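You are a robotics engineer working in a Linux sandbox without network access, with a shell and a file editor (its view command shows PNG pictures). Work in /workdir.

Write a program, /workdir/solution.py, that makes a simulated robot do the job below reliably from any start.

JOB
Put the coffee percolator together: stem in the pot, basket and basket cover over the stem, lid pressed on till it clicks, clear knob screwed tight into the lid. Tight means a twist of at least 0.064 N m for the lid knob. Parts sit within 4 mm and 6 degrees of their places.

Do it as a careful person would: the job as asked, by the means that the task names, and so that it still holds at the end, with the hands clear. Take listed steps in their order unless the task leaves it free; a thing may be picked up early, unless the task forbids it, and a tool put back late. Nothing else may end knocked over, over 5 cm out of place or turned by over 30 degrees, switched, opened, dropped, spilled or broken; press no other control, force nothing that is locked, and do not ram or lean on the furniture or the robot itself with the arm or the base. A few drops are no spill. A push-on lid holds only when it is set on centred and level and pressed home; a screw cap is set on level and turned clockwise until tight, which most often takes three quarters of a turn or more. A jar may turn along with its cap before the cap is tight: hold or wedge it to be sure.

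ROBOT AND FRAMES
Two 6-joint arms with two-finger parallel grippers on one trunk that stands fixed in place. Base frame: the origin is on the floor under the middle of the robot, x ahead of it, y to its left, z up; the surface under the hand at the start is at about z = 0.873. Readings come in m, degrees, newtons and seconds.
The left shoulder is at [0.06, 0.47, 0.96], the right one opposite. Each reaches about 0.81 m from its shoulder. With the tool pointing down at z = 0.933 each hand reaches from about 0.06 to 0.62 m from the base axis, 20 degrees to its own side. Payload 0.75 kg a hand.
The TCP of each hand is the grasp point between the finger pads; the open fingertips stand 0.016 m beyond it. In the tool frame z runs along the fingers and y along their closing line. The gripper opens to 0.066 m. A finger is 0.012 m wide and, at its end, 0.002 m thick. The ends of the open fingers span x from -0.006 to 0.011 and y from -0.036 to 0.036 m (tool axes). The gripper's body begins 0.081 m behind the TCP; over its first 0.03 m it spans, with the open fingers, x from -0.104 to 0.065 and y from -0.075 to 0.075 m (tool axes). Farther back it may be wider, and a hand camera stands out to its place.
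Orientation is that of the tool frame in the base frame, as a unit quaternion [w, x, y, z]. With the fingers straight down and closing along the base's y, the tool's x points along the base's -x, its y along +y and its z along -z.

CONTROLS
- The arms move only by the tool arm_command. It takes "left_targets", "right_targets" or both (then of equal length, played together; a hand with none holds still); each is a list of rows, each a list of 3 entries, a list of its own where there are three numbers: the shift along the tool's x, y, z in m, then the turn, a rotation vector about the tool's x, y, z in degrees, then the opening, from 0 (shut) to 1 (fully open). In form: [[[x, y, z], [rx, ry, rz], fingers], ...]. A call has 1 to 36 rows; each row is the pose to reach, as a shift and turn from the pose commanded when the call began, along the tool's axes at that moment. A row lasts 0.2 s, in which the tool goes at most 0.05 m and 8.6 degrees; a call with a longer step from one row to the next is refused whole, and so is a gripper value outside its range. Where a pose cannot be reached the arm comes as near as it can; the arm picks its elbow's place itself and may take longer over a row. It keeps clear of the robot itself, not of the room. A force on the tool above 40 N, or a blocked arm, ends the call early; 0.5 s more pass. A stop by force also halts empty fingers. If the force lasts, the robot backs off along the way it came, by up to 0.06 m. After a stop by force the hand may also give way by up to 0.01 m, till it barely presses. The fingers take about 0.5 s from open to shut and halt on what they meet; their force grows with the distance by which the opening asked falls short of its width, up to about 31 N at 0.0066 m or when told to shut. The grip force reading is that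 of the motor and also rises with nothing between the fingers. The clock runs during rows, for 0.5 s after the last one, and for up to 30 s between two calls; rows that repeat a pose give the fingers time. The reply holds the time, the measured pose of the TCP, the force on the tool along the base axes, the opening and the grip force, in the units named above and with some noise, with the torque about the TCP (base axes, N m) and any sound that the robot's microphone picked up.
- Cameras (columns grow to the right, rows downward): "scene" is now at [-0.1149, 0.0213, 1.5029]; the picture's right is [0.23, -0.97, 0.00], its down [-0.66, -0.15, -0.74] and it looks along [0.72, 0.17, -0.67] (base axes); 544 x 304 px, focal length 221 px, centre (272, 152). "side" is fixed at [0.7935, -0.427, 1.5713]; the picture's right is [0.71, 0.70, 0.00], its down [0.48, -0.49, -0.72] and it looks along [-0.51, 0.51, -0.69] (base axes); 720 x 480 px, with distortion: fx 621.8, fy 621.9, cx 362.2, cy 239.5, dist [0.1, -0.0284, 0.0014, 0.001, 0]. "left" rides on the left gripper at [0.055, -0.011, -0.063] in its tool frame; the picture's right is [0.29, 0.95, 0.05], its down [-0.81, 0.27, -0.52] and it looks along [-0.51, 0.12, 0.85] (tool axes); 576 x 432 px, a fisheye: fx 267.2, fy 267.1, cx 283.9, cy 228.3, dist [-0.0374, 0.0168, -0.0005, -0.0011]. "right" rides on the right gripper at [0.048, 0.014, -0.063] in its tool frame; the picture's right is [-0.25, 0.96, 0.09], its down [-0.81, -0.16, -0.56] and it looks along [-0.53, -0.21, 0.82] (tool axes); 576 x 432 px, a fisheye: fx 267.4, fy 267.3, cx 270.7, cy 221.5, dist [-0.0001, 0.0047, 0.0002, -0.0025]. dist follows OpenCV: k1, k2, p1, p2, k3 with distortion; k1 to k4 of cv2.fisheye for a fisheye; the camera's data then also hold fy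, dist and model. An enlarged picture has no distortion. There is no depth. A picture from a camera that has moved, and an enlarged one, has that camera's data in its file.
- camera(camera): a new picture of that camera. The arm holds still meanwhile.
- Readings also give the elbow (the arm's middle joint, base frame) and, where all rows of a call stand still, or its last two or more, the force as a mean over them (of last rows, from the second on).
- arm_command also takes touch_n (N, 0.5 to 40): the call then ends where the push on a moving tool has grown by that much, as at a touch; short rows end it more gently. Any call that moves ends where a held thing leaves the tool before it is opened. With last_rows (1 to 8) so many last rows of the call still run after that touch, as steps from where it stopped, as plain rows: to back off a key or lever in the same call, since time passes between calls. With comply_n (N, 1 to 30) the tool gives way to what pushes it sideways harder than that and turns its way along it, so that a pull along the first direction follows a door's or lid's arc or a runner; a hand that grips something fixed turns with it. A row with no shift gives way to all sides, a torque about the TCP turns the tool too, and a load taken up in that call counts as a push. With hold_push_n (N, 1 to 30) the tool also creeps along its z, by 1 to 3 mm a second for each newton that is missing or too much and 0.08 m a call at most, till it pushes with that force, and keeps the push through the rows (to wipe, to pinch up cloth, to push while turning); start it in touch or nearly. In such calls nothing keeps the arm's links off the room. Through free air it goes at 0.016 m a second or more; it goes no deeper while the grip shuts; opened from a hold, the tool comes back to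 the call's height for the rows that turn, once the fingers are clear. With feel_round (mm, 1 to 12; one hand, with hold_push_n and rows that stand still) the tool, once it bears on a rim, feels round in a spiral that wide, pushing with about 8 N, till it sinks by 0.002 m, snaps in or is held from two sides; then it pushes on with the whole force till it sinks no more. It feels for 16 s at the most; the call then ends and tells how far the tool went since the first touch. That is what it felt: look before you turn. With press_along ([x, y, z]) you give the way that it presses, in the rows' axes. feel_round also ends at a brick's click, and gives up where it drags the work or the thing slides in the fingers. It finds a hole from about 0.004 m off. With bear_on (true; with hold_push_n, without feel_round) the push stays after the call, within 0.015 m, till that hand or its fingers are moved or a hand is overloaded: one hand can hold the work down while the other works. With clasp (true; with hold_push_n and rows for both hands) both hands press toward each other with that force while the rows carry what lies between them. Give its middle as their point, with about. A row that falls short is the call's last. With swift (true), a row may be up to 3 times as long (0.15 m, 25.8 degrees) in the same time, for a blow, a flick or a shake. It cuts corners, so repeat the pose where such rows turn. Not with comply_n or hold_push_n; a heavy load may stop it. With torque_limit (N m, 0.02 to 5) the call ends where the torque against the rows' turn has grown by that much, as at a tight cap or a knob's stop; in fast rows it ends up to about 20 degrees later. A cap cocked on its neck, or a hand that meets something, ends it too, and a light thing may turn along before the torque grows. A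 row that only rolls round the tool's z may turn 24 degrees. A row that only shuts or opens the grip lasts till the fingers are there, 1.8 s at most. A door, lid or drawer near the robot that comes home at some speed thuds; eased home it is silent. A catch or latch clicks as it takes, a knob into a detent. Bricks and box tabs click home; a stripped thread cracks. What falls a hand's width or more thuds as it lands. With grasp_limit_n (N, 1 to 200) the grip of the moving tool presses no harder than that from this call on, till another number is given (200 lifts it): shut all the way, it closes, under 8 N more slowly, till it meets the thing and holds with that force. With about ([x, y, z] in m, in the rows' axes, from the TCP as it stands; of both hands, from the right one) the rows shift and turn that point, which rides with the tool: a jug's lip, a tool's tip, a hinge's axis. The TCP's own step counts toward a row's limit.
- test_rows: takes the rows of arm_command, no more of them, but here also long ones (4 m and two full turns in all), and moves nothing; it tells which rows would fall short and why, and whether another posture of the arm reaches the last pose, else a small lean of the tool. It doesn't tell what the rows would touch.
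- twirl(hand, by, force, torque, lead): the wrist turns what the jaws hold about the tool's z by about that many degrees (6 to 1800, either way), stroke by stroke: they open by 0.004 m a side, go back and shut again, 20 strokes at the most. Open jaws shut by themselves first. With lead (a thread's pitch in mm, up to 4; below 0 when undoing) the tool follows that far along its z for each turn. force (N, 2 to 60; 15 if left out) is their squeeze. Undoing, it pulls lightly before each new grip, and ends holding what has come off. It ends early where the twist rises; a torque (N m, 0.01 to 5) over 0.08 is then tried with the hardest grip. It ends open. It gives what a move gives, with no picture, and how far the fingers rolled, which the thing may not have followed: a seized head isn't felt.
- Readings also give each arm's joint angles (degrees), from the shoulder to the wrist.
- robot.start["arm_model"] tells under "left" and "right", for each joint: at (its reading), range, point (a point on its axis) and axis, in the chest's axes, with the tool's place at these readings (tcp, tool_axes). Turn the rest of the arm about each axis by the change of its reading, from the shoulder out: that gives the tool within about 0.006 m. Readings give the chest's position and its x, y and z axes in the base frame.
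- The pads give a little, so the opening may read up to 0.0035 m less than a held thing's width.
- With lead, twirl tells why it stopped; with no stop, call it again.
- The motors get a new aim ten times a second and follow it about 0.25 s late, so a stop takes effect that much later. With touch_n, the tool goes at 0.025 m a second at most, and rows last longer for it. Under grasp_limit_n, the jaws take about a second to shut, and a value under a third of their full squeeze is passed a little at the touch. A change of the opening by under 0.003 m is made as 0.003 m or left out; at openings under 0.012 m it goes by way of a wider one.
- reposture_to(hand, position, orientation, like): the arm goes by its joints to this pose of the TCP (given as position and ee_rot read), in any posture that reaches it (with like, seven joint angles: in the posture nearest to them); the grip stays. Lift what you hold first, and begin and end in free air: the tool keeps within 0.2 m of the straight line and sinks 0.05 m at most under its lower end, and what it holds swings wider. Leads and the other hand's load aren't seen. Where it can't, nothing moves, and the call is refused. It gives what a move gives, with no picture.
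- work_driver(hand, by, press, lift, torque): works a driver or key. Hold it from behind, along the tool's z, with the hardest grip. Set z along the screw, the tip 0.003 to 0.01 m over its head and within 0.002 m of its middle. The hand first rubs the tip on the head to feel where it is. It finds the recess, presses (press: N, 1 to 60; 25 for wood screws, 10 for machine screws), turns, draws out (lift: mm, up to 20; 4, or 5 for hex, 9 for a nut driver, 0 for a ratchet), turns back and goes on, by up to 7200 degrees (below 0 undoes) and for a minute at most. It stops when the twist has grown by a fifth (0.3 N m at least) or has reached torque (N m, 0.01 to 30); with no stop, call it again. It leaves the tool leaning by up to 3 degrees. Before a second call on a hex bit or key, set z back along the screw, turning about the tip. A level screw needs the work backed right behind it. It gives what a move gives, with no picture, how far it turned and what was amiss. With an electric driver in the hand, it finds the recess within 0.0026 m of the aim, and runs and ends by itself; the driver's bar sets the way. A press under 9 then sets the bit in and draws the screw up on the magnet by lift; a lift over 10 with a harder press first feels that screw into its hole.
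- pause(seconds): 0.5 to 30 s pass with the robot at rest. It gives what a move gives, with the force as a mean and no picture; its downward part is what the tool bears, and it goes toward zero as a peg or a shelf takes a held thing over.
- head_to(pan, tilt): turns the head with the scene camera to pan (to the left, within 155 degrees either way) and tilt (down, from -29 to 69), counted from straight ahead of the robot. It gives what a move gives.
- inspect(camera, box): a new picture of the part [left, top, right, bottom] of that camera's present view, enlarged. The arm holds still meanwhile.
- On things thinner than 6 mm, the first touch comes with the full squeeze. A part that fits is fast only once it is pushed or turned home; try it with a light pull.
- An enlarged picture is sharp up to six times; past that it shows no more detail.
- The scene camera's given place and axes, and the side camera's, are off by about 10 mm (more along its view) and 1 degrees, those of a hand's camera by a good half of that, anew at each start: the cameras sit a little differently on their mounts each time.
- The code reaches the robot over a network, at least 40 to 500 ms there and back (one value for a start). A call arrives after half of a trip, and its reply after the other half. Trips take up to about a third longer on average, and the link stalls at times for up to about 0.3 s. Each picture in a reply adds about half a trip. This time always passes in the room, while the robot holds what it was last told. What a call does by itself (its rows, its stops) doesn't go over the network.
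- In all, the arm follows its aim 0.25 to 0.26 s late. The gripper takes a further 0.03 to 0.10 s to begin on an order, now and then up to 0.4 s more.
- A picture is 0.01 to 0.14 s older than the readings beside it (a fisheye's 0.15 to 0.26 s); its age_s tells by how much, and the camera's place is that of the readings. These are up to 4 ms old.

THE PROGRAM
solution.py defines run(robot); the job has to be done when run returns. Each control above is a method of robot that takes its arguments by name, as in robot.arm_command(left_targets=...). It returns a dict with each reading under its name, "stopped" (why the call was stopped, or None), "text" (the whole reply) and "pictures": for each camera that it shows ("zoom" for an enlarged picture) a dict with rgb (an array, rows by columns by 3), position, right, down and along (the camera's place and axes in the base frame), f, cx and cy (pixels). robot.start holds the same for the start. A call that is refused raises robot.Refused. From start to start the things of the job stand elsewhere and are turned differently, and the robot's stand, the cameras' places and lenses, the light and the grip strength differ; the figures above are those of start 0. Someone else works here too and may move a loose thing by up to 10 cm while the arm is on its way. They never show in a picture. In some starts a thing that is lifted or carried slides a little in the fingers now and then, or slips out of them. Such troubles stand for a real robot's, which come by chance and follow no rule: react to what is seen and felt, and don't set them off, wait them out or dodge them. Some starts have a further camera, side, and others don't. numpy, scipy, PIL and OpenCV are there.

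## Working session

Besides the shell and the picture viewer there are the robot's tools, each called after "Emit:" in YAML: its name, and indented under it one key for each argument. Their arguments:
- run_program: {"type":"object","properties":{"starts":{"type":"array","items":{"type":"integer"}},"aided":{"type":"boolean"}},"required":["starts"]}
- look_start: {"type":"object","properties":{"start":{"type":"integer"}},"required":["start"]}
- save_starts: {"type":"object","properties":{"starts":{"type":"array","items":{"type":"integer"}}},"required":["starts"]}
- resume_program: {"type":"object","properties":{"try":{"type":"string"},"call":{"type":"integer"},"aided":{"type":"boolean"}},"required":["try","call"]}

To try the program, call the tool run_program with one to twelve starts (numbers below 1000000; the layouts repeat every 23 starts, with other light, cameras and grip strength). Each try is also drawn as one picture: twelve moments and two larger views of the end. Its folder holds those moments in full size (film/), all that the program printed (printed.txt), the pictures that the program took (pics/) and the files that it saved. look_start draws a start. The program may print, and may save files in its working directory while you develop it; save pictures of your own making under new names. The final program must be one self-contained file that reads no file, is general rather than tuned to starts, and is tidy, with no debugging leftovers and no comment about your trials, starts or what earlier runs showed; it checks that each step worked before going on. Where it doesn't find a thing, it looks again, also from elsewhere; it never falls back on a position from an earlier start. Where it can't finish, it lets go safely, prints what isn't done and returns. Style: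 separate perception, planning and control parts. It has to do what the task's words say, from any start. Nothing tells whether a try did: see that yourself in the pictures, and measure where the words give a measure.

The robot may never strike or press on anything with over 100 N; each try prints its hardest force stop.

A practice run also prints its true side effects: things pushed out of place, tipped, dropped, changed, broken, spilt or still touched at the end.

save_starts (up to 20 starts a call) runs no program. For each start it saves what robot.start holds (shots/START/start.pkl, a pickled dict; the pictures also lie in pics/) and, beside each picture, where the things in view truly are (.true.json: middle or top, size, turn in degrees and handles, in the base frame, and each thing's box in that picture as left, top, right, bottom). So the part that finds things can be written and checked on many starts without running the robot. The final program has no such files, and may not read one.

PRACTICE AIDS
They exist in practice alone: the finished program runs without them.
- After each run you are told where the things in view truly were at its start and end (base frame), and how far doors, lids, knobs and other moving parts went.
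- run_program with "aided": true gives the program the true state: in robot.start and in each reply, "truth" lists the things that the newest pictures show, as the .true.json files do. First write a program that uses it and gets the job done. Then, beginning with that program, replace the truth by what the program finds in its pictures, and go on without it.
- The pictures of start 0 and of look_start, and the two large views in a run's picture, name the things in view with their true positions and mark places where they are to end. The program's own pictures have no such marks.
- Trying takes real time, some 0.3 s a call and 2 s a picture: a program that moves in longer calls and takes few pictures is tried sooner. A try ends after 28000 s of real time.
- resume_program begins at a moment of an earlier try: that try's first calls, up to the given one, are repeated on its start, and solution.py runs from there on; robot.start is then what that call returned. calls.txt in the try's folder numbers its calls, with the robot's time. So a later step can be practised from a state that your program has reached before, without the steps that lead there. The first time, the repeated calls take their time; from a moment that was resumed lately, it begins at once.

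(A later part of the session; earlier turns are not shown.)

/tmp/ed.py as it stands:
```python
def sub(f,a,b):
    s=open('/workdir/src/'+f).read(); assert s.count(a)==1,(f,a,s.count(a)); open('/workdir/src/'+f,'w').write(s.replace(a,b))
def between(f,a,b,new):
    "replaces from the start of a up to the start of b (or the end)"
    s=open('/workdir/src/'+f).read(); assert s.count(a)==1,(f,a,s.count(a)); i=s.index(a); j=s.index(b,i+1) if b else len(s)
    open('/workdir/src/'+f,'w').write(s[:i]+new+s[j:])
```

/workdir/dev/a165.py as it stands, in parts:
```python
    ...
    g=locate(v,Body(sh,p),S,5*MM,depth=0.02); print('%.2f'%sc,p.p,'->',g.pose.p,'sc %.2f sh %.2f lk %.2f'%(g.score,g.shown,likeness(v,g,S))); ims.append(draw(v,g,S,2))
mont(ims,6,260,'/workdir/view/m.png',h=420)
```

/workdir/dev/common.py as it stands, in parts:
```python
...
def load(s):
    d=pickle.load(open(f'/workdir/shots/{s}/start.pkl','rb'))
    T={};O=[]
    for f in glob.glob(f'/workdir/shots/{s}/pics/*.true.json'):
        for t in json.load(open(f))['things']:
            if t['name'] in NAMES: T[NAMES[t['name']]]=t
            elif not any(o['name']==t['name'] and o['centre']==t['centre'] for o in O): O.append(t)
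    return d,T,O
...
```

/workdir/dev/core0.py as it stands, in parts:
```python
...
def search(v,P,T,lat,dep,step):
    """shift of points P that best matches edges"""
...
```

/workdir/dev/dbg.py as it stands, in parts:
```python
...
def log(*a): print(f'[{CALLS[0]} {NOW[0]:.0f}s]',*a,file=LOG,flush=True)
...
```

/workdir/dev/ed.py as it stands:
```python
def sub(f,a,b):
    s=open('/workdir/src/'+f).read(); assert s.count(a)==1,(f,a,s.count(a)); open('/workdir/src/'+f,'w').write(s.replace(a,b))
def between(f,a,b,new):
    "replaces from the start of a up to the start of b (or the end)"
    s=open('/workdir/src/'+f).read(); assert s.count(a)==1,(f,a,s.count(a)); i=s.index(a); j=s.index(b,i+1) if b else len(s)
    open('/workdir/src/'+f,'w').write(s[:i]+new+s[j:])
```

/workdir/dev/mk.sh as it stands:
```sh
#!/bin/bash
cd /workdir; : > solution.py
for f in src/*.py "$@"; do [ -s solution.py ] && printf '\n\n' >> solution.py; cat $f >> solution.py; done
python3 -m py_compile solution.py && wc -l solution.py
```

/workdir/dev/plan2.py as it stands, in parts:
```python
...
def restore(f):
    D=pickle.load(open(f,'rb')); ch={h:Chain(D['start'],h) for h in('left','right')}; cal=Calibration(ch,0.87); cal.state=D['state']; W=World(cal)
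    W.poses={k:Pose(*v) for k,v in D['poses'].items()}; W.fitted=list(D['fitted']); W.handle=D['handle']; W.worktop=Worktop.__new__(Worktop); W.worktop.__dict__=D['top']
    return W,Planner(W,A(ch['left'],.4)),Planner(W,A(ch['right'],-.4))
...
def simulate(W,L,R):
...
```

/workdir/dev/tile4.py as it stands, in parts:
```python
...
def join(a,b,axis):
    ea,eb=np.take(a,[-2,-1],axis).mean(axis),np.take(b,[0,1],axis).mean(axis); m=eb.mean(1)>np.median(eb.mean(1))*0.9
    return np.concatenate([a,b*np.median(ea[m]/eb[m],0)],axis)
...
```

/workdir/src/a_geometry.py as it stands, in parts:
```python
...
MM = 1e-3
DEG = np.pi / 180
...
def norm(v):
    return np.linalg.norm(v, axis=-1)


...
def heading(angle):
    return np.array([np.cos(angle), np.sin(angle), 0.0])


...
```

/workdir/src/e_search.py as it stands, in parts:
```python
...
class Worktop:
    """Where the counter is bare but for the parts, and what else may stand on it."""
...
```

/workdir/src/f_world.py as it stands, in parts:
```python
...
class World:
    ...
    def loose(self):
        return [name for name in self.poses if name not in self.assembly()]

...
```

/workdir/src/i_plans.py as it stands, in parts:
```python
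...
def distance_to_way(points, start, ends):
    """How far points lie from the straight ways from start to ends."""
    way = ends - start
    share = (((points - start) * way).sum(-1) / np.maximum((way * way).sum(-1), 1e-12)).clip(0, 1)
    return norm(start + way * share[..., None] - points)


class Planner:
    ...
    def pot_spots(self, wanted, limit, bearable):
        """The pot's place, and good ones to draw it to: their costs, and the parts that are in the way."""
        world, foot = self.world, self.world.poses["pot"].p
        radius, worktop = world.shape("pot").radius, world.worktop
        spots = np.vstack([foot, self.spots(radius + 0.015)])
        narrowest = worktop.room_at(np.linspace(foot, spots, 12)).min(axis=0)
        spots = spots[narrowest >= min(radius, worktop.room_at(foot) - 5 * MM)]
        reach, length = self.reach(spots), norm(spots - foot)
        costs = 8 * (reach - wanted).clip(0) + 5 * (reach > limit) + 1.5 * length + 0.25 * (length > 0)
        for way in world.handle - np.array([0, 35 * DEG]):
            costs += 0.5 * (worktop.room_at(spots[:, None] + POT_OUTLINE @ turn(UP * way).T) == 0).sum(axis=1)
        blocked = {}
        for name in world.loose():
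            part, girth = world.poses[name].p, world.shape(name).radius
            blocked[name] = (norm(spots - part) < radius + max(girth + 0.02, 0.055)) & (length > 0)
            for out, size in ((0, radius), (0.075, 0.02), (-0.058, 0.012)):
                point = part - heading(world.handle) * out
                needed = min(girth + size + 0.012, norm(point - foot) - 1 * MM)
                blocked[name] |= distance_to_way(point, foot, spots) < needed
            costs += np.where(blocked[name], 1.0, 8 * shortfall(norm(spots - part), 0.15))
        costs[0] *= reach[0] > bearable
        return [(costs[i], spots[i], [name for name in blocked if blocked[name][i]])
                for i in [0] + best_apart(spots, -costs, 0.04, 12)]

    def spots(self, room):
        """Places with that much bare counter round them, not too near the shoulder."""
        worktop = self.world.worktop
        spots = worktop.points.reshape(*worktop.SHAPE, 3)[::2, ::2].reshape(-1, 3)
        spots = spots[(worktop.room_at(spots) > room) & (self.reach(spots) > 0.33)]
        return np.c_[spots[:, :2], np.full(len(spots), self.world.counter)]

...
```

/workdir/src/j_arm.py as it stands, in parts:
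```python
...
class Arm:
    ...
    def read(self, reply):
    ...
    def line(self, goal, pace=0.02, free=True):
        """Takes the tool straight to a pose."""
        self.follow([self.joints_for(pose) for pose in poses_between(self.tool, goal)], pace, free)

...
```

View /workdir/runs/056_start176/film.png

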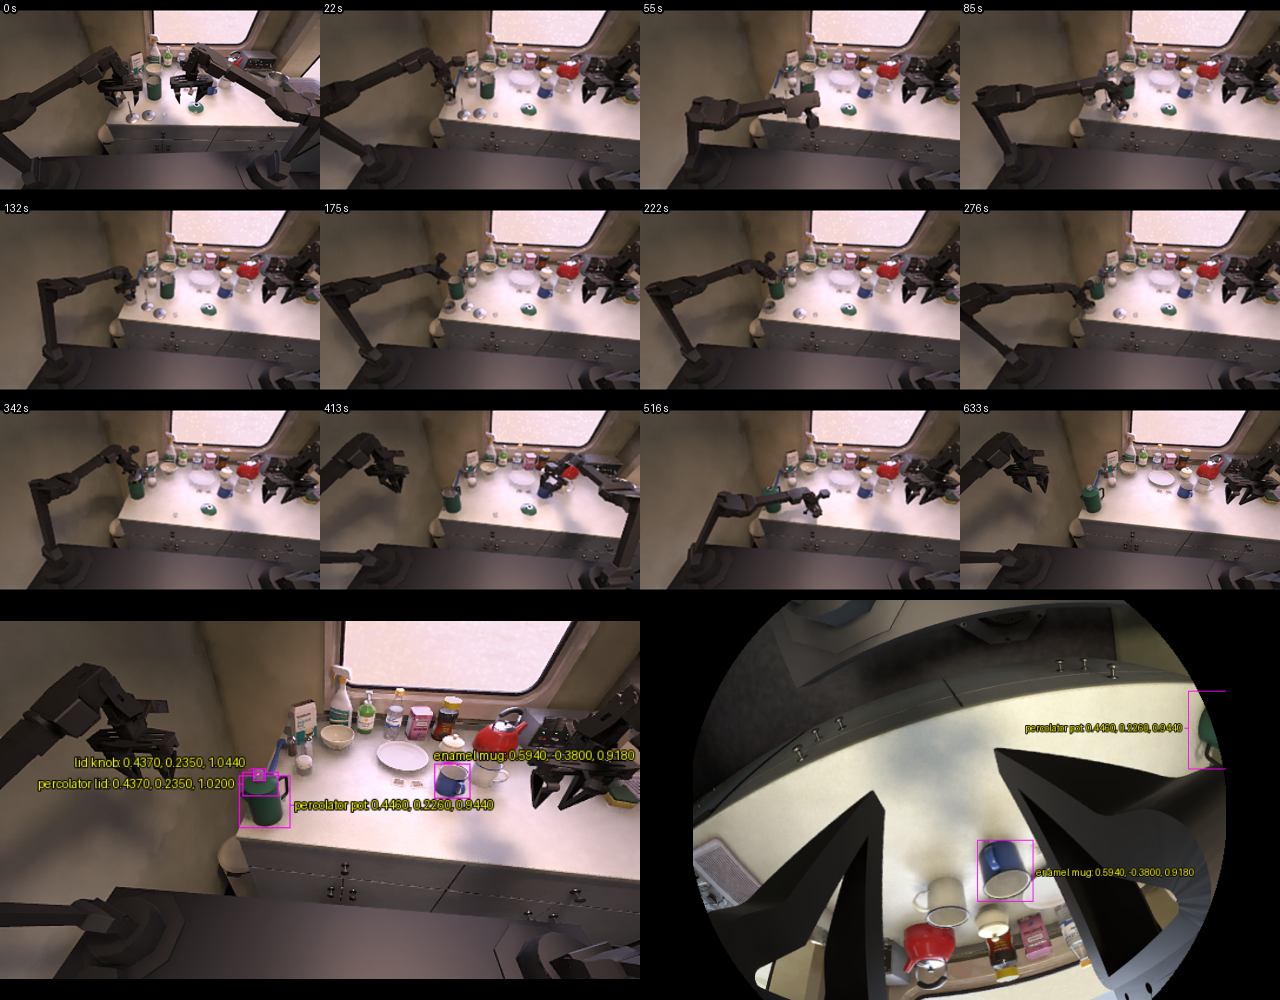

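```bash
cd /workdir; grep -nE "TAKE|took|DRAW|SET_DOWN|RELOC" runs/056_start176/log.txt | cut -c1-150; echo; sed -n '/TAKE left knob/,$p' runs/056_start181/log.txt | cut -c1-150 | grep -v "settle" | head -50; echo; grep -B8 -A14 "not get round the pot" runs/056_start183/log.txt | cut -c1-150
```

```text
41:[49 111s] RELOCATE  basket [564.  236.  876.7]
42:[49 111s] TAKE left basket
46:[57 134s]   took gap 11.6 pitch 0 q [25.  26.5 78.8  1.1 76.3 63.2]
48:[59 136s] SET_DOWN left [420.  252.  876.7]
52:[65 146s] DRAW_POT left [564.  236.  876.7]
53:[65 146s] TAKE left pot
57:[73 167s]   took gap 4.0 pitch 50 q [38.  36.5 58.  -9.9 38.2 11.5]
60:[79 182s] TAKE left stem
64:[89 200s]   took gap 6.2 pitch 40 q [ 31.8   7.9  98.2  28.5  42.5 -45.5]
83:[125 262s] TAKE left basket
87:[133 277s]   took gap 12.2 pitch 25 q [ 26.4   3.9 116.2  16.6  39.3 -35.5]
103:[156 307s] TAKE left cover
107:[163 324s]   took gap 14.0 pitch 25 q [49.6 23.3 91.6  1.1 41.9 -2.1]
123:[186 355s] DRAW_POT left [444.  236.  876.7]
124:[186 355s] TAKE left pot
128:[194 368s]   took gap 3.6 pitch 20 q [ 28.1  24.3  67.4   5.6  70.8 -14.4]
131:[200 378s] RELOCATE  lid [441.7 235.3 877.4]
143:[214 418s] TAKE right lid
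147:[224 434s]   took gap 35.6 pitch 30 q [ 20.   11.3 109.2  32.7  44.1 -68.5]
149:[226 435s] SET_DOWN right [428.   52.  876.7]
153:[233 456s] TAKE left lid
158:[245 476s]   took gap 35.6 pitch 10 q [48.5 36.6 63.2 -0.8 72.1  7. ]
171:[265 507s] TAKE left knob
175:[275 524s]   took gap 29.2 pitch 20 q [55.8 40.3 60.9  2.7 60.5 -6.5]

[251 508s] TAKE left knob
[253 514s]   v68 knob sc 0.72 sh 1.00 lk 0.75 r15 d [0.4 0.4 0.3] tilt [ 0.2 -0.6]
[255 518s] TROUBLE the fingers do not get round the knob
[255 518s] RECOVER 
[257 522s] TAKE left knob
[259 524s]   v69 knob sc 0.70 sh 1.00 lk 0.83 r15 d [-0.2  0.1  0.5] tilt [ 0.1 -0.3]
[267 537s]   took gap 27.9 pitch 45 q [56.2 55.1 43.6  5.1 33.7 -7.8]
[269 538s]   v70 knob sc 0.79 sh 0.86 lk 0.73 r8 d [-1.5  0.5  2.4] tilt [ 0.1 -0.7]
[269 538s] SET_IN left knob
[271 545s]   v71 lid sc 0.87 sh 0.94 lk 1.54 r15 d [-0.8 -0.8  0.4] tilt [-0.1 -0.1]
[272 545s]   v72 lid sc 0.86 sh 0.87 lk 1.55 r5 d [-0.2  0.2  0.2] tilt [-0.1 -0.1]
[272 545s]   aim [ -0.2   0.1 155.1] potz 0.6
[273 545s]   v73 knob sc 0.69 sh 0.90 lk 0.00 r8 d [-0.5  0.8 -1.9] tilt [-0.5 -0.4]
[281 558s]   lower False miss [-1.7  1.7 -5.4] depth 2.9 q [ 24.9   0.7 102.5  38.9  40.6 -57.3]
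[287 567s]   lower False miss [-2.4  0.3 -4.1] depth 2.9 q [ 24.6   0.7 102.7  39.3  40.5 -57.5]
[297 580s]   lower False miss [-2.1  1.8 -5.7] depth 2.9 q [ 25.    0.5 102.6  38.6  40.5 -56.8]
[308 595s]   lower False miss [-2.8  2.  -5.6] depth 2.9 q [ 25.1   0.8 102.3  38.9  40.1 -56.9]
[315 605s]   lower False miss [-1.7  2.8 -5.7] depth 2.9 q [ 24.9   1.  102.1  39.   40.7 -57.1]
[320 613s]   lower False miss [-2.1  1.9 -5.6] depth 2.9 q [ 24.6   0.8 102.3  39.1  41.1 -57.2]
[321 615s] TROUBLE the knob does not go down to its seat
[321 615s] RECOVER 
[321 615s] PUT_ASIDE 
[321 615s] SET_DOWN left [444.  -12.  869.8]
[324 624s]   v74 knob sc 0.71 sh 0.92 lk 0.85 r8 d [-1.9 -0.1 -2.4] tilt [ 0.7 -0.8]
[325 627s] LET_GO left
[328 631s]   v75 knob sc 0.76 sh 1.00 lk 0.67 r15 d [-0.1  0.1  1.5] tilt [0.6 0.2]
[328 631s] TAKE left knob
[330 635s]   v76 knob sc 0.79 sh 1.00 lk 0.25 r15 d [-0.6 -0.1 -0.5] tilt [ 0.2 -0.4]
[337 646s]   took gap 27.9 pitch 25 q [ 56.2  41.9  60.9 -14.6  52.1  31.3]
[339 648s]   v77 knob sc 0.73 sh 0.85 lk 0.97 r8 d [-0.3 -0.3  1. ] tilt [ 0.3 -1.1]
[339 648s] SET_IN left knob
[341 654s]   v78 lid sc 0.91 sh 0.83 lk 1.61 r15 d [-4.6  6.8  0.7] tilt [-0.2 -0.3]
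[343 656s]   v79 lid sc 0.90 sh 0.88 lk 1.59 r15 d [0.1 0.1 0.2] tilt [-0.3 -0.3]
[344 656s]   v80 lid sc 0.89 sh 0.82 lk 1.60 r5 d [-0.2 -0.   0.4] tilt [-0.2 -0.3]
[344 656s]   aim [ -0.2  -0.1 155.3] potz 0.9
[345 656s]   v81 knob sc 0.70 sh 0.85 lk 0.03 r8 d [-0.3  0.8 -3.3] tilt [ 1.5 -1.4]
[349 663s]   lower True miss [-1.5  1.2 -0.9] depth 3.1 q [38.4  4.7 90.  -9.3 55.6 20.3]
[349 663s] LET_GO left
[353 674s]   v82 lid sc 0.86 sh 0.97 lk 1.48 r10 d [ 1.  -1.5 -0.1] tilt [0.1 0.1]
[356 679s] TURN_KNOB left 9
[375 703s]   twists False 16 [8, 10, 12, 11, 9, 8, 6, 12, 13, 10, 8, 9, 9, 9, 10, 9]
[379 724s]   v83 lid sc 0.81 sh 0.91 lk 1.42 r10 d [-0.9  1.6  0. ] tilt [ 0.2 -0.3]
[387 733s] TURN_KNOB left 9
[404 755s]   twists True 30 [10, 9, 8, 11, 8, 11, 9, 9, 8, 12, 14, 10, 12, 16, 23, 24]
[407 765s] END

[62 170s]   v23 stem sc 0.76 sh 0.73 lk 1.36 r8 d [ 0.2  0.  -0.2] tilt [-0.1  0.2]
[63 173s] LET_GO left
[66 178s]   v24 stem sc 0.83 sh 0.79 lk 1.46 r15 d [-0.2  0.3 -1.3] tilt [-0.2 -0.4]
[66 178s] DRAW_POT left [524.   92.  871.7]
[66 178s] TAKE left pot
[68 189s]   v25 pot sc 0.89 sh 0.83 lk 1.53 r15 d [ 0.  -0.6  0. ] tilt [-0.2 -0.3]
[70 194s]   settle [ 0.3 -0.2  0.2]
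[75 201s]   settle [-0.6  2.3 -3.8]
[75 201s] TROUBLE the fingers do not get round the pot
[75 201s] RECOVER 
[77 204s] DRAW_POT left [524.   92.  871.7]
[77 204s] TAKE left pot
[79 209s]   v26 pot sc 0.87 sh 0.84 lk 1.51 r15 d [0.1 0.  0.1] tilt [-0.2 -0.4]
[80 211s]   settle [-0.5 -0.4 -1.8]
[81 213s]   settle [-0.4 -0.9  0. ]
[83 216s]   took gap 3.7 pitch 40 q [ 46.1  37.8  52.7 -14.9  52.2  20.8]
[86 222s] LET_GO left
[89 226s]   v27 pot sc 0.87 sh 0.82 lk 1.49 r20 d [-2.1 -1.5  0.4] tilt [-0.1 -0.3]
[89 226s] TAKE left stem
[91 235s]   v28 stem sc 0.83 sh 0.35 lk 1.29 r15 d [ 0.8  0.7 -0.4] tilt [-0.7 -0.2]
[92 237s]   settle [-1.4  0.2 -0.4]
[93 240s]   settle [ 0.1  0.1 -0.8]
[95 242s]   took gap 6.2 pitch 45 q [ 64.3  18.   87.8 -38.8  41.4  55.7]
```

Emit:
save_starts:
  starts: [176]

```text
shots/176: start.pkl, pics/000_scene.true.json, pics/000_right.true.json, pics/000_left.true.json, pics/000_side.true.json
```

```bash
cd /workdir; cat src/h_paths.py; sed -n 60,160p src/j_arm.py
```

```text
# ---------------------------------------------------------------------------
# Planning: clearance and paths
# ---------------------------------------------------------------------------

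PAD_MIDDLE, FINGERTIP, FULL_GAP = 2.4 * MM, 17.5 * MM, 66 * MM
DOWNWARD = np.diag([-1.0, 1.0, -1.0])


def attitude(yaw, pitch):
    """Tool axes with level jaws; the fingers lean toward yaw by pitch, the camera behind them."""
    return leaning(yaw, -pitch) @ DOWNWARD


def yaw_of(tool):
    return bearing(tool.R[:, 1]) - np.pi / 2


def hand_balls(gap):
    """Balls (x, y, z, radius) that stand for the gripper, in the tool frame."""
    outline = np.array([(-70, -28, 22, 36), (-53, -28, 20, 30), (-36, -22, 18, 25), (17.5, -3, 7.5, 2)])
    levels = [[np.interp(z, outline[:, 0], column) for column in outline.T]
              for z in np.r_[np.arange(17.5, -43, -5), -52, -61, -70]]
    fingers = [(x, side * (y + gap / 2 / MM), z, 1) for z, back, front, thick in levels
               for x in (back, front) for y in (0, thick) for side in (-1, 1)]
    rail = [(x, y, -100, 22) for x in (-15, 15) for y in (-57, -30, 0, 30, 57)]
    housing = [(x, 0, z, 31) for x in (-50, -80) for z in (-108, -130)]
    camera = [(55, y, -76, 20) for y in (-15, 15)]
    wrist = [(0, 0, z, 45) for z in (-135, -170, -200)]
    return np.array(fingers + rail + housing + camera + wrist) * MM


def body_balls(body):
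    return np.c_[body.extent(), np.full(len(body.extent()), 1 * MM)]


# Each part as upright tubes (inner radius, outer radius, top), in mm.
TUBES = {"pot": [(47, 51, 135)], "stem": [(0, 39.5, 12), (0, 8.7, 64), (0, 3.9, 143)],
         "basket": [(37, 38.6, 44.4), (0, 6.8, 44.4)], "cover": [(0, 41.7, 7), (0, 7.8, 19.5)],
         "lid": [(0, 50, 13), (0, 38, 19), (0, 18.2, 33)], "knob": [(0, 15, 28.4)]}
# The pot's spout and handle as posts (distance toward the handle, radius, top), in mm.
POT_POSTS = [(-58, 12, 134), (62, 10, 128), (74, 11, 128), (86, 12, 126)]


def tubes_of(world, name):
    """Tubes (x, y, inner radius, outer radius, top) that hold a part where it is."""
    body = world.body(name)
    foot = body.pose.p
    if world.lies(name):
        points = np.vstack([body.extent(), np.linspace(foot, body.at(body.shape.height), 9)])
        return [(x, y, 0, 8 * MM, z) for x, y, z in points]
    tubes = [(*foot[:2], inner, outer, foot[2] + top) for inner, outer, top in world.length(np.array(TUBES[name]))]
    if name == "pot":
        for out, radius, top in world.length(np.array(POT_POSTS)):
            tubes.append((*(foot + heading(world.handle) * out)[:2], 0, radius, foot[2] + top))
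    return tubes


class Room:
    """What a hand must keep off: the counter, upright tubes, and balls."""

    def __init__(self, counter, tubes, balls=()):
        self.counter = counter
        self.tubes = np.reshape(tubes, (-1, 5))
        self.balls = np.reshape(balls, (-1, 4))

    def clearance(self, balls):
        """The least gap to any of these balls; gaps over 0.05 m are not told apart."""
        points, radii = balls[:, None, :3], balls[:, 3:]
        low, high = (balls[:, :3] - radii).min(axis=0) - 0.05, (balls[:, :3] + radii).max(axis=0) + 0.05
        places, outer = self.tubes[:, :2], self.tubes[:, 3:4]
        tubes = self.tubes[(self.tubes[:, 4] > low[2])
                           & np.all((places + outer > low[:2]) & (places - outer < high[:2]), axis=1)]
        out = np.hypot(points[..., 0] - tubes[:, 0], points[..., 1] - tubes[:, 1])
        beside = np.maximum(out - tubes[:, 3], np.where(tubes[:, 2] > 0, tubes[:, 2] - out, -1))
        above = points[..., 2] - tubes[:, 4]
        to_tubes = np.hypot(beside.clip(0), above.clip(0)) + np.maximum(beside, above).clip(None, 0)
        to_balls = norm(points - self.balls[:, :3]) - self.balls[:, 3]
        to_counter = np.where(radii > 5 * MM, points[..., 2] - self.counter, 1.0)
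        return min((np.hstack([to_tubes, to_balls, to_counter]) - radii).min(), 0.05)


def arm_balls(chain, q, hand):
    """Balls of a whole arm in the base frame, given those of its hand."""
    elbow, wrist, tool = chain.skeleton(q)
    forearm = np.c_[np.linspace(wrist, elbow, 6)[1:], np.full(5, 0.04)]
    return np.vstack([np.c_[tool.to_world(hand[:, :3]), hand[:, 3]], forearm])


def sweep(start, goal, long_way):
    """Poses from start to goal that turn about the vertical, so that a held part stays upright."""
    swivel = wrap(yaw_of(goal) - yaw_of(start))
    swivel -= long_way * 2 * np.pi * (1 if swivel > 0 else -1)
    lean = turn_vector(turn(-UP * swivel) @ goal.R @ start.R.T)
    shift = goal.p - start.p
    count = int(max(norm(shift) / 0.018, np.hypot(swivel, norm(lean)) / (6 * DEG))) + 1
    return [Pose(start.p + shift * f, turn(UP * swivel * f) @ turn(lean * f) @ start.R)
            for f in np.arange(1, count + 1) / count]


class Pilot:
    """Finds clear ways for one arm with a given hand and load."""

    def __init__(self, chain, room, gap, load=None):
        self.chain, self.room, self.load = chain, room, load
        self.hand = np.vstack([hand_balls(gap)] + ([body_balls(load)] if load else []))

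    def clearance(self, tool):
        q = self.chain.inverse(tool)
        return -1.0 if q is None else self.room.clearance(arm_balls(self.chain, q, self.hand))

    def passable(self, start, poses, margin):
        last = self.chain.inverse(start)
        for tool in poses:
            q = self.chain.inverse(tool)
            if q is None or (last is not None and abs(q - last).max() > 35 * DEG):
                return False
            if self.room.clearance(arm_balls(self.chain, q, self.hand)) < margin(tool):
                return False
            last = q
        return True

    def drawn_in(self, tool, height):
        """The pose at that height, nearer to the shoulder by as much as lets the hand turn there."""
        out = (tool.p - self.chain.shoulder) * [1, 1, 0]
        rise = height - self.chain.hand * tool.axis[2] - self.chain.shoulder[2]
        stretch = np.sqrt(max((self.chain.upper + self.chain.fore - 0.03) ** 2 - rise ** 2, 0))
        reach = max(stretch - self.chain.hand * norm(tool.axis[:2]), 0.3)
        return Pose(np.r_[(self.chain.shoulder + unit(out) * min(norm(out), reach))[:2], height], tool.R)

    def legs(self, start, goal, upright):
        yield sweep(start, goal, long_way=False)
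        a, b = self.chain.inverse(start), self.chain.inverse(goal)
        if a is None or b is None:
            return
        if abs(b - a)[5] > 120 * DEG:
            yield sweep(start, goal, long_way=True)
        if not upright:
            count = int((abs(b - a) * [3, 3, 2, 1, 1, 1]).max() / (6 * DEG)) + 2
            yield [self.chain.forward(q) for q in np.linspace(a, b, count)[1:]]

    def detours(self, start, goal):
        """Stops for ways up, over and down, ever higher, and last for the straight way."""
        level = max(start.p[2], goal.p[2])
        for height in level + np.array([0, 0.03, 0.06, 0.1, 0.14, 0.18, 0.22]):
            ends = self.chain.raised(start, height), self.chain.raised(goal, height)
            near = [self.drawn_in(end, height) for end in ends]
            for middle in ([], near[:1], near[1:], near):
                yield [ends[0], *middle, ends[1]]
        yield []

    def route(self, start, goal):
        """Tool poses from start to goal, or None. Only near its ends may the way be narrow."""
        ends = [(end, self.clearance(end) - 2 * MM) for end in (start, goal)]
        for upright, wanted in itertools.product((True, False) if self.load else (False,), (0.025, 0.012)):
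            def margin(tool):
                return min([wanted] + [max(room, -0.02) + 0.3 * norm((tool.p - end.p)[:2])
                                       for end, room in ends])

            for stops in self.detours(start, goal):
                poses = []
                for a, b in zip([start] + stops, stops + [goal]):
                    leg = next((way for way in self.legs(a, b, upright) if self.passable(a, way, margin)), None)
                    if leg is None:
                        break
                    poses += leg
                else:
                    return poses
        return None
        q = self.chain.inverse(tool)
        if q is None:
            raise Trouble(f"the {self.side} arm cannot reach {np.round(tool.p, 3)}")
        return q - self.calibration.offsets(self.side)

    def send(self, aims):
        """Plays rows through these aims of the motors."""
        base = self.chain.forward(self.aim).inverse()
        poses = [base @ self.chain.forward(aim) for aim in aims]
        fingers = float(np.clip(self.opening / FULL_GAP, 0, 1))
        rows = [[pose.p.tolist(), (turn_vector(pose.R) / DEG).tolist(), fingers] for pose in poses]
        self.read(self.robot.arm_command(**{self.side + "_targets": rows}))
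        self.aim = aims[-1]
        if self.reply["stopped"]:
            self.resync()
            raise Trouble(f"the {self.side} arm was stopped: {self.reply['stopped']}")

    def rows_between(self, a, b, pace):
        step = self.chain.forward(a).step_to(self.chain.forward(b))
        share = max(norm(step[:3]) / pace, norm(step[3:]) / (7 * DEG), abs(b - a).max() / (8 * DEG))
        if share <= 1:
            return [b]
        marks = np.linspace(a, b, int(np.ceil(1.1 * share)) + 1)
        return [row for p, q in zip(marks, marks[1:]) for row in self.rows_between(p, q, 1.2 * pace)]

    def follow(self, path, pace=0.025, free=True):
        """Goes through a path of joint angles, by at most pace a row."""
        start, last, aims = self.q, self.q, [self.aim]
        for q in path:
            moving = abs(q - last) > 0.04 * DEG
            self.sense = np.where(moving, np.sign(q - last), self.sense)
            last = np.where(moving, q, last)
            aim = np.where(moving, q + self.lag(q, self.sense), aims[-1])
            aims += self.rows_between(aims[-1], aim, pace)
        aims = aims[1:] + aims[-1:]
        for first in range(0, len(aims), 36):
            self.send(aims[first:first + 36])
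        if free:
            self.learn_lag(last != start, abs(self.q - start) > 0.3 * DEG)

    def learn_lag(self, driven, moved):
        """Takes in how far the driven joints came to rest behind their aim."""
        surplus = driven * (self.aim - self.q - self.lag(self.q, self.sense))
        lesson = 0.25 * surplus * ~self.unsure
        self.aim = self.aim - np.where(self.unsure, surplus, lesson)
        self.friction = np.clip(self.friction + self.sense * lesson, FRICTION - 0.25 * DEG,
                                FRICTION + 0.25 * DEG)
        self.unsure &= ~moved

    def line(self, goal, pace=0.02, free=True):
        """Takes the tool straight to a pose."""
        self.follow([self.joints_for(pose) for pose in poses_between(self.tool, goal)], pace, free)

    def miss(self, goal, point):
        """Shift of a point of the tool, and turn, that are left to the goal."""
        return np.r_[goal.to_world(point) - self.tool.to_world(point), self.tool.step_to(goal)[3:]]

    def nudge(self, goal, point, across, height, free=True):
        """One small move toward the goal, by those joints that promise the least error."""
        weights = 1 / np.r_[across, across, height, [1.2 * DEG] * 3]
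        miss = self.miss(goal, point) * weights
        J = self.chain.jacobian(self.q + self.calibration.offsets(self.side), self.tool.to_world(point))
        J *= weights[:, None]
        options = []
        for used in lattice(*[[0, 1]] * 6)[1:]:
            A = J * used
            step = np.linalg.solve(A.T @ A + np.eye(6) / (3 * DEG) ** 2, A.T @ miss)
            scatter = np.where(step * self.sense > 0, SCATTER_ONWARD, SCATTER_BACK)
            left = norm(miss - A @ step)
            options.append((left > 0.75 * norm(miss), left ** 2 + ((A * scatter) ** 2).sum(), step))
        self.follow([self.q + min(options, key=lambda option: option[:2])[2]], 3 * MM, free)

    def settle(self, goal, point, across, height, tries=8):
        """Corrects till a point of the tool is where the goal has it; returns what is left."""
        for _ in range(tries):
            miss = self.miss(goal, point)
            if norm(miss[:2]) < across and abs(miss[2]) < height and norm(miss[3:]) < 2 * DEG:
                break
            self.nudge(goal, point, across, height)
        return self.miss(goal, point)[:3]

    def grip(self, opening):
        self.opening = opening
        self.send([self.aim] * 3)

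    def shut(self):
        for _ in range(2):
            self.grip(0)

    def pushing(self, q, point, force):
        """The aim at which the arm, held up at q, pushes straight down on a point with that force."""
        lever = self.chain.jacobian(q + self.calibration.offsets(self.side), point)[2]
        return q + self.lag(q, 0) - COMPLIANCE * lever * force

    def twist(self):
        """The torque about the vertical that the tool feels."""
        return self.reply[self.side + "_wrist_torque"][2]
```

```bash
cd /workdir/dev; python3 - <<'E'
import json,glob
from plan2 import *
seen={}
for f in glob.glob('/workdir/shots/176/pics/*.true.json'):
    T=json.load(open(f)); T=T if isinstance(T,list) else T.get('things',T)
    for t in T: seen[t['name']+str(t['centre'])]=t
for t in seen.values():
    if t['centre'][1]>0 and t['centre'][0]<0.8: print(t['name'],t['centre'],t.get('size'))
W,L,R=restore('/workdir/runs/056_start176/state_survey.pkl')
print(W.handle/DEG,{k:p.p for k,p in W.poses.items()})
d=W.worktop.distance; im=cv2.applyColorMap((np.clip(d/0.1,0,1)*255).astype(np.uint8),cv2.COLORMAP_VIRIDIS); im[d==0]=0
im=cv2.resize(im,None,fx=4,fy=4,interpolation=cv2.INTER_NEAREST)
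def px(p): c=(np.array(p[:2])-Worktop.CORNER)/Worktop.CELL*4; return (int(c[1]),int(c[0]))
for t in seen.values():
    if t['centre'][2]>0.85: cv2.circle(im,px(t['centre']),int(min(t['size'][:2])/2*1000),(255,255,255),1); cv2.putText(im,t['name'][-8:],px(t['centre']),0,0.4,(0,0,255))
s=np.array([.564,.236,0]); cv2.circle(im,px(s),51,(0,0,255),2); cv2.line(im,px(s),px(s+0.096*heading(W.handle)),(0,0,255),2)
cv2.imwrite('/workdir/view/m.png',im[::-1,::-1])
E
sed -n 52,60p ../runs/056_start176/log.txt
```

```text
percolator pot [0.59, 0.018, 0.944] [0.164, 0.104, 0.135]
percolator stem [0.379, 0.159, 0.948] [0.079, 0.079, 0.143]
percolator basket [0.483, 0.264, 0.898] [0.077, 0.077, 0.044]
basket cover [0.396, 0.061, 0.886] [0.084, 0.084, 0.019]
-24.0 {'pot': array([0.586, 0.026, 0.877]), 'stem': array([0.385, 0.16 , 0.877]), 'lid': array([ 0.459, -0.242,  0.877]), 'basket': array([0.489, 0.265, 0.877]), 'cover': array([0.404, 0.062, 0.877]), 'knob': array([ 0.392, -0.034,  0.877])}
[65 146s] DRAW_POT left [564.  236.  876.7]
[65 146s] TAKE left pot
[68 159s]   v27 pot sc 0.87 sh 0.51 lk 1.47 r15 d [ 0.8 -1.6  1.2] tilt [0.1 0.2]
[69 162s]   settle [-0.2  0.7 -0.7]
[71 165s]   settle [-0.3 -0.7  0.7]
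[73 167s]   took gap 4.0 pitch 50 q [38.  36.5 58.  -9.9 38.2 11.5]
[76 177s] LET_GO left
[79 182s]   v28 pot sc 0.89 sh 0.45 lk 1.44 r20 d [-2.1  0.2  0.4] tilt [0.1 0.1]
[79 182s] TAKE left stem
```

View /workdir/view/m.png

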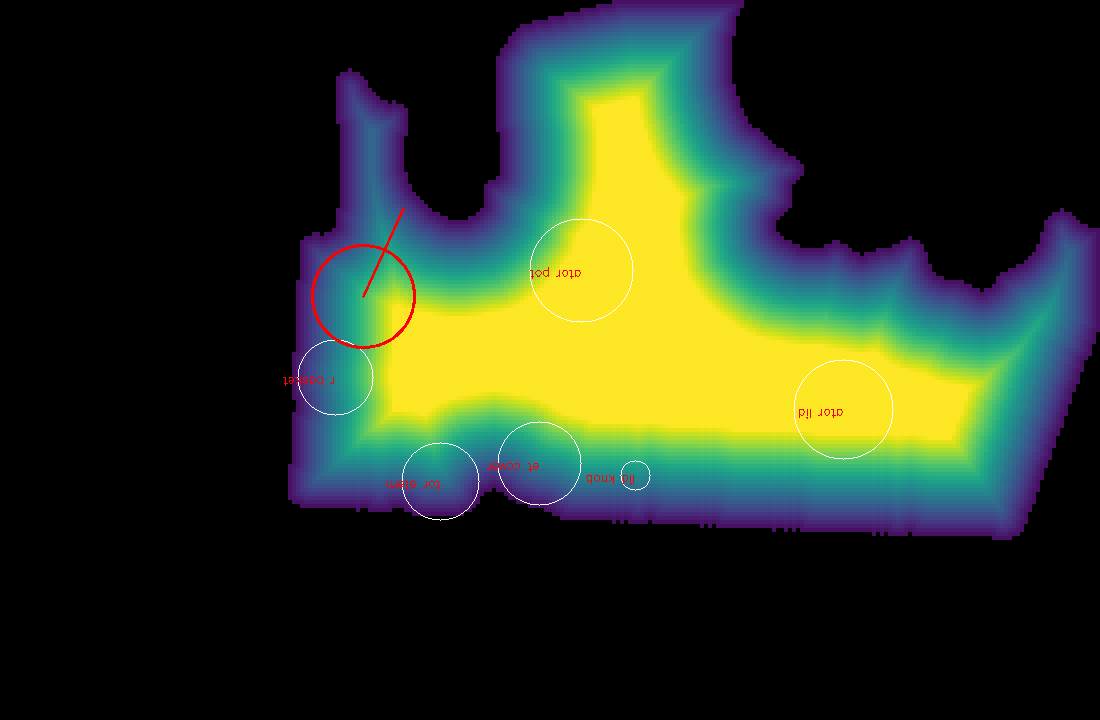

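```bash
cd /workdir; python3 - <<'E'
import glob,re,collections
st=collections.defaultdict(list)
for d in sorted(glob.glob('runs/04[67]_*')+glob.glob('runs/05[46]_*')):
    L=open(d+'/log.txt').read().split('\n'); cur=None; pitch=None; D=[]
    for l in L:
        if 'took gap' in l: pitch=int(re.search(r'pitch (-?\d+)',l)[1]); D=[]
        if m:=re.search(r'knob sc (\S+) .* r8 d \[(.*?)\]',l): D.append(m[1]+' ['+' '.join(m[2].split())+']')
        if m:=re.search(r'SET_IN left (\w+)',l): cur=[m[1],d[-3:],pitch,0,None,D]; st[m[1]].append(cur)
        if 'lower False' in l: cur[3]+=1
        if m:=re.search(r'lower True miss \[(.*?)\]',l): cur[4]=' '.join(m[1].split())
for k,v in st.items(): print(k,sorted(collections.Counter(c[3] for c in v).items()),[(c[1],c[2],c[3]) for c in v if c[3]])
for c in st['knob']: print(c[1:])
E
```

```text
stem [(0, 46), (1, 2), (2, 1)] [('147', 40, 1), ('176', 40, 1), ('177', 30, 2)]
basket [(0, 52)] []
cover [(0, 44), (2, 1)] [('150', 20, 2)]
lid [(0, 45), (1, 1)] [('170', 5, 1)]
knob [(0, 45), (6, 1)] [('181', 45, 6)]
['131', 45, 0, '0.3 0. -0.4', ['0.76 [-0.7 -0.7 0.2]', '0.70 [0.1 0.1 0.1]']]
['139', 15, 0, '1. 1.7 -1.9', ['0.68 [-0.7 0.1 0.6]', '0.66 [0.5 -0.3 -0.1]']]
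['140', 10, 0, '0.4 -0.5 -0.7', ['0.73 [-0.9 -0.3 -0.1]', '0.69 [0.1 0. -0.1]']]
['141', 20, 0, '-0.7 1. 0.1', ['0.66 [2.3 -1.4 1.7]', '0.64 [-0. -0.4 -0.1]']]
['142', 0, 0, '1. -0.5 -2.', ['0.68 [-0.3 -0. -0.]', '0.70 [0.1 0.4 0.8]']]
['143', 10, 0, '-1.3 0.2 -2.4', ['0.59 [-0.8 -0. 1.3]', '0.72 [0.3 0.5 -0.9]']]
['144', 15, 0, '0.4 -0.3 -1.', ['0.74 [0.2 -0.9 0.6]', '0.73 [-0.3 -0.2 -0.1]']]
['145', 5, 0, '-0.1 0.2 -2.1', ['0.72 [-1. 0.6 0.7]', '0.72 [-0.1 0.3 -0.1]']]
['146', 45, 0, '0.3 1.5 -1.2', ['0.76 [0.6 -2. 0.2]', '0.79 [0.5 -0.2 -0.2]']]
['147', 10, 0, '0.9 -0.1 -1.2', ['0.79 [-0.5 1.1 1.3]', '0.76 [-0.1 -0.2 0.1]']]
['148', 0, 0, '-0.1 -1.2 -1.7', ['0.64 [0.4 0.4 0.9]', '0.67 [-0.1 0.2 -0.4]']]
['149', -15, 0, '-0.3 -0.1 -0.7', ['0.77 [-1.2 1.6 0.4]', '0.82 [0. -0.4 -0.4]']]
['150', 15, 0, '1.3 0.1 -2.4', ['0.67 [0.3 0. -1.7]', '0.72 [0.1 -0.1 0.3]']]
['152', 10, 0, '0.1 -0.1 -1.', ['0.74 [0.3 0.9 0.1]', '0.76 [0.3 0.1 -0.4]']]
['153', 20, 0, '-0.6 -0.3 -0.3', ['0.76 [0.8 0.7 -0.1]', '0.73 [-0. 0. 0.2]']]
['154', 45, 0, '0. -0.2 -0.3', ['0.73 [-0.6 -0.3 0.3]', '0.69 [0.7 -0.8 -0.5]']]
['155', 5, 0, '-0.2 0.3 -1.2', ['0.73 [1.1 -0.9 1.3]', '0.74 [-1. 0.4 -0.5]']]
['156', 0, 0, '-0.6 0.1 -1.6', ['0.75 [-0. -0.8 -0.1]', '0.75 [-0.1 0.2 0.2]']]
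['157', 10, 0, '-0.6 3.1 -0.4', ['0.72 [0.8 0.5 -2.]', '0.77 [0.2 -0.1 -0.3]']]
['158', 45, 0, '-1.6 0.2 -1.1', ['0.76 [0. 1.4 -0.6]', '0.75 [-0.5 0.4 -4.2]']]
['159', -40, 0, '-1.5 0.5 -1.', ['0.71 [1.8 2.1 -0.2]', '0.73 [0.1 0. 0.5]']]
['160', 30, 0, '-1. 1.1 -0.8', ['0.75 [0.6 -0.9 -2.3]', '0.69 [0.3 -0.1 0.1]']]
['161', 5, 0, '0.6 0.1 0.1', ['0.75 [-0.7 -0.1 0.8]', '0.70 [1. -0.3 -1.5]']]
['163', 10, 0, '-1. 0.2 -0.2', ['0.73 [-0.6 1.1 0.2]', '0.75 [-0. -0.1 -0.]']]
['164', 20, 0, '-1.5 0.6 -0.4', ['0.69 [0.9 -1. 1.3]', '0.62 [0. -0. 0.1]']]
['166', 5, 0, '0.3 0.4 -1.', ['0.71 [-0.2 0.1 0.3]', '0.79 [0. 0.4 0.2]']]
['167', -30, 0, '-0.9 0.1 -0.5', ['0.86 [0.3 2.4 -0.2]', '0.81 [-0.1 -0.5 0.3]']]
['168', 0, 0, '-0.8 -0. -1.8', ['0.71 [-0.5 0.1 -0.1]', '0.72 [0.5 0.2 0.1]']]
['169', 45, 0, '0. 0.9 -1.5', ['0.80 [-0.7 0.5 -0.2]', '0.77 [0.8 -0.4 -0.4]']]
['170', -40, 0, '0.8 1. -0.1', ['0.75 [0.6 -0.2 0.5]', '0.82 [-0.3 -0. 0.3]']]
['171', 15, 0, '-0.1 0.5 -1.4', ['0.79 [-0.1 0.4 -0.1]', '0.70 [0. 0.2 -0.]']]
['172', -15, 0, '0.4 0.7 -0.6', ['0.67 [-0.9 -1.7 1.3]', '0.77 [-0.2 -0.3 0.2]']]
['173', 15, 0, '-0.4 0.4 -2.', ['0.67 [-1.9 -1.2 0.8]', '0.78 [0. 0.4 0.]']]
['162', 10, 0, '-1.3 1. -1.2', ['0.73 [0.4 -0.4 1.2]', '0.67 [-0. 0.4 0.6]']]
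['165', 0, 0, '0.1 0.2 -1.3', ['0.73 [-0.3 -0.2 -0.2]', '0.75 [-0.2 0.3 0.]']]
['174', -5, 0, '0.2 -0.2 -0.3', ['0.72 [-0.3 -0.9 0.5]', '0.64 [-0.1 0.1 -0.6]']]
['175', -10, 0, '-0.8 -1.5 -0.7', ['0.68 [0.1 0.1 -0.2]', '0.80 [-0.1 0.5 -0.2]']]
['176', 20, 0, '-0.1 0.4 -0.5', ['0.77 [-0. 0.3 1.7]', '0.77 [0.3 0.1 -3.8]']]
['177', 45, 0, '-0.3 0.5 -0.3', ['0.74 [-0.6 -1.2 0.7]', '0.74 [0. 0.2 -0.1]']]
['178', 5, 0, '-0.8 -0.1 -0.6', ['0.69 [1.3 -2.1 3.5]', '0.68 [-2.4 1.6 -3.2]']]
['179', 0, 0, '-1.5 0.8 -1.4', ['0.81 [0.5 0.1 0.4]', '0.70 [0. 0.2 -0.4]']]
['180', 10, 0, '0.2 0.4 -0.4', ['0.69 [1. -1.3 -2.4]', '0.67 [-0.4 0.2 -0.2]']]
['181', 45, 6, None, ['0.79 [-1.5 0.5 2.4]', '0.69 [-0.5 0.8 -1.9]', '0.71 [-1.9 -0.1 -2.4]']]
['181', 25, 0, '-1.5 1.2 -0.9', ['0.73 [-0.3 -0.3 1.]', '0.70 [-0.3 0.8 -3.3]']]
['182', 40, 0, '-1.1 2.5 -0.9', ['0.72 [1.5 0. -0.2]', '0.67 [0. -0.3 -0.4]']]
['183', 30, 0, '-0.7 -0.1 -0.9', ['0.80 [1.5 -2.1 -1.5]', '0.70 [0.1 0.4 -0.1]']]
```

```bash
cd /workdir/dev; (python3 plan2.py 046 047 > /tmp/p0a.txt &  python3 plan2.py 054 056 > /tmp/p0b.txt; wait); python3 - <<'E'
from ed import *
sub('i_plans.py','''        blocked = {}
        for name in world.loose():
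''','''        costs += 2.5 * self.handle_brushes(spots)
        blocked = {}
        for name in world.loose():
''')
sub('i_plans.py','''    def spots(self, room):
''','''    def handle_brushes(self, spots):
        """For each spot, whether the handle would come against clutter as the pot is drawn there."""
        world, foot, clutter = self.world, self.world.poses["pot"].p[:2], self.world.worktop.clutter
        posts = clutter[clutter[:, 4] > world.counter + 0.03, None, :2] - heading(world.handle)[:2] * 0.085
        needed = norm(posts - foot).min(initial=0.025) - 1 * MM
        return (distance_to_way(posts, foot, spots[:, :2]) < needed).any(axis=0)

    def spots(self, room):
''')
E
(python3 plan2.py 046 047 > /tmp/p1a.txt &  python3 plan2.py 054 056 > /tmp/p1b.txt; wait); cat /tmp/p0?.txt | sed 's/ [0-9]*$//' > /tmp/p0; cat /tmp/p1?.txt | sed 's/ [0-9]*$//' > /tmp/p1; wc -l /tmp/p0; diff /tmp/p0 /tmp/p1; grep -c FAIL /tmp/p1
```

```text
Still running in the background as job /tmp/bash_jobs.1000/9d937f6465c4 (pid 16121).
```

```bash
cd /workdir; J=/tmp/bash_jobs.1000/9d937f6465c4; ls $J; cat $J/rc 2>/dev/null; cat $J/stdout $J/stderr | cut -c1-330; wc -l /tmp/p0?.txt /tmp/p1?.txt; grep -c handle_brushes src/i_plans.py; pgrep -af plan2
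```

```text
pid
rc
stderr
stdout
waiter
1
48 /tmp/p0
0
   24 /tmp/p0a.txt
   24 /tmp/p0b.txt
   24 /tmp/p1a.txt
   24 /tmp/p1b.txt
   96 total
2
```

```bash
cd /workdir/dev; grep 176 /tmp/p1 | cut -c1-300; ls ../runs/056_start176 | grep state; python3 - <<'E'
from plan2 import *
W,L,R=restore('/workdir/runs/056_start176/state_c049.pkl')
foot=W.poses['pot'].p; cl=W.worktop.clutter; s=np.array([[.564,.236,W.counter]])
posts=cl[:,None,:2]-heading(W.handle)[:2]*0.085
d=distance_to_way(posts,foot[:2],s[:,:2])[:,0]
for i in np.argsort(d)[:8]: print(cl[i,:2],round(cl[i,4]-W.counter,3),round(d[i],4))
print(L.handle_brushes(s), norm(posts-foot[:2]).min())
for c,sp,b in L.pot_spots(.53,.6,.55): print(round(c,2),sp,b,L.handle_brushes(sp[None]))
print(simulate(W,L,R))
E
```

```text
start176 [L pot c2.9 0.69>0.58 p50] ste c1.4 p45 bas c1.9 p30 d14 cov c1.2 p30 [L pot c0.3 0.58>0.45 p25] [R lid p30 >0.43,0.05] lid c0.3 p10 kno c0.3 p20
state_c047.pkl
state_c049.pkl
state_c065.pkl
state_c079.pkl
state_c123.pkl
state_c125.pkl
state_c154.pkl
state_c156.pkl
state_c184.pkl
state_c186.pkl
state_c200.pkl
state_c232.pkl
state_c265.pkl
state_c291.pkl
state_c317.pkl
state_survey.pkl
[0.652 0.124] 0.11 0.0024
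[0.652 0.14 ] 0.11 0.004
[0.652 0.156] 0.11 0.0057
[0.668 0.124] 0.11 0.0183
[0.668 0.14 ] 0.11 0.0199
[0.668 0.156] 0.11 0.0216
[0.668 0.172] 0.11 0.0232
[0.684 0.108] 0.11 0.0326
[ True] 0.11869117218257914
6.27 [0.586 0.026 0.877] [] [False]
1.88 [0.532 0.132 0.877] ['stem'] [False]
2.18 [0.492 0.14  0.877] ['stem'] [False]
2.19 [0.524 0.092 0.877] ['stem'] [False]
2.49 [0.452 0.116 0.877] ['stem', 'cover'] [False]
2.51 [0.5   0.18  0.877] ['stem', 'basket'] [False]
2.56 [0.524 0.22  0.877] ['stem', 'basket'] [False]
2.58 [0.46  0.196 0.877] ['stem', 'basket'] [False]
2.6 [0.484 0.236 0.877] ['stem', 'basket'] [False]
2.62 [0.42  0.212 0.877] ['stem', 'basket'] [False]
2.66 [0.428 0.148 0.877] ['stem', 'cover'] [False]
2.74 [0.476 0.084 0.877] ['stem', 'cover'] [False]
2.76 [0.54  0.172 0.877] ['stem', 'basket'] [False]
[L stem p10 >0.40,0.19] [L pot c3.0 0.69>0.59 p50] ste c1.5 p45 bas c2.1 p30 d14 cov c1.2 p30 [L pot c0.3 0.59>0.45 p25] [R lid p30 >0.43,0.05] lid c0.3 p10 kno c0.3 p20
```

```bash
cd /workdir; dev/mk.sh; awk 'length>115{print FILENAME": "FNR": "length}' solution.py; python3 -m pyflakes solution.py 2>&1 | head; python3 - <<'E'
import ast,re,collections
src=open('/workdir/solution.py').read(); t=ast.parse(src)
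loads=collections.Counter()
for n in ast.walk(t):
    if isinstance(n,ast.Name) and isinstance(n.ctx,ast.Load): loads[n.id]+=1
    if isinstance(n,ast.Attribute) and isinstance(n.ctx,ast.Load): loads[n.attr]+=1
for n in ast.walk(t):
    if isinstance(n,(ast.FunctionDef,ast.ClassDef)) and not loads[n.name] and not n.name.startswith('__'): print('unused def',n.name)
    if isinstance(n,ast.Attribute) and isinstance(n.ctx,ast.Store) and not loads[n.attr]: print('unused attr',n.attr)
    if isinstance(n,(ast.Import,ast.ImportFrom)):
        for a in n.names:
            if not loads[a.asname or a.name]: print('unused import',a.name)
    if isinstance(n,ast.FunctionDef):
        L={m.id for m in ast.walk(n) if isinstance(m,ast.Name) and isinstance(m.ctx,ast.Load)}
        S={m.id for m in ast.walk(n) if isinstance(m,ast.Name) and isinstance(m.ctx,ast.Store)}|{a.arg for a in n.args.args}
        if u:=S-L-{'_','self'}: print('unused local',n.name,u)
        if n.end_lineno-n.lineno>30: print('long',n.name,n.end_lineno-n.lineno)
for n in t.body:
    if isinstance(n,ast.Assign):
        for m in ast.walk(n.targets[0]):
            if isinstance(m,ast.Name) and not loads[m.id]: print('unused const',m.id)
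E
grep -nE "print\(|open\(|pickle|truth|imwrite|TODO|debug|trial|\bruns?\b" solution.py; grep -nE "^\s*#" solution.py | grep -v "# ---" | cut -c1-150
```

```text
2531 solution.py
python3.13: No module named pyflakes
unused def run
unused local outline {'eye'}
981:    def footprint(self, name):
988:        discs = self.footprint(name)
2525:def run(robot):
2531:        print("Not done:", "; ".join([*undone, "the knob is not screwed tight", *troubles[-1:]]))
18:# Geometry
107:# Perception: the shapes of the parts and of the fingers
249:# The middle line of the pot's handle as (radius, height), and the corners of the spout opposite to it.
273:# One finger in the tool frame; y counts outward from its gripping face.
304:# Perception: fitting shapes to the edges in a picture
511:# Perception: calibrating arms and cameras on the parts that stand on the counter
625:# Perception: searching the counter for the parts and for free room
805:# Perception: taking pictures
914:# Perception: what is believed about the parts
918:# Height of each part's foot over that of the pot when it has been set in, in mm.
920:# Tilts (degrees) at which the parts come to rest after a fall, and from which they can be stood up again.
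922:# Tilts at which a part is sought that may lean on something.
1058:# Planning: the arm's kinematics
1062:# The upper arm leans back no farther, so that the elbow stays out of the unseen room beside the robot.
1144:# Planning: clearance and paths
1178:# Each part as upright tubes (inner radius, outer radius, top), in mm.
1182:# The pot's spout and handle as posts (distance toward the handle, radius, top), in mm.
1314:# Planning: grips, viewpoints and places on the counter
1317:# For each part: height of the fingertips and width of what they close on (mm), range of the pitch (degrees).
1321:# Points round handle and spout; they are to stay over the counter, also when the pot turns along with the knob.
1323:# What each part goes into, or over.
1641:# Control: one arm
1799:# Control: going places and looking
1932:# Control: taking, setting down and fitting the parts
1936:# The twist that the wrist's own friction shows as, and the twist beyond it to which the knob is tightened (N m).
1938:# The knob is turned in steps of 20 degrees; so many make up a stroke, and half a turn.
2188:# Control: finding the parts with the head and both hands
2342:# The job
2345:# The parts of each stage, and how far from the shoulder the pot should, and may, stand for them.
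```

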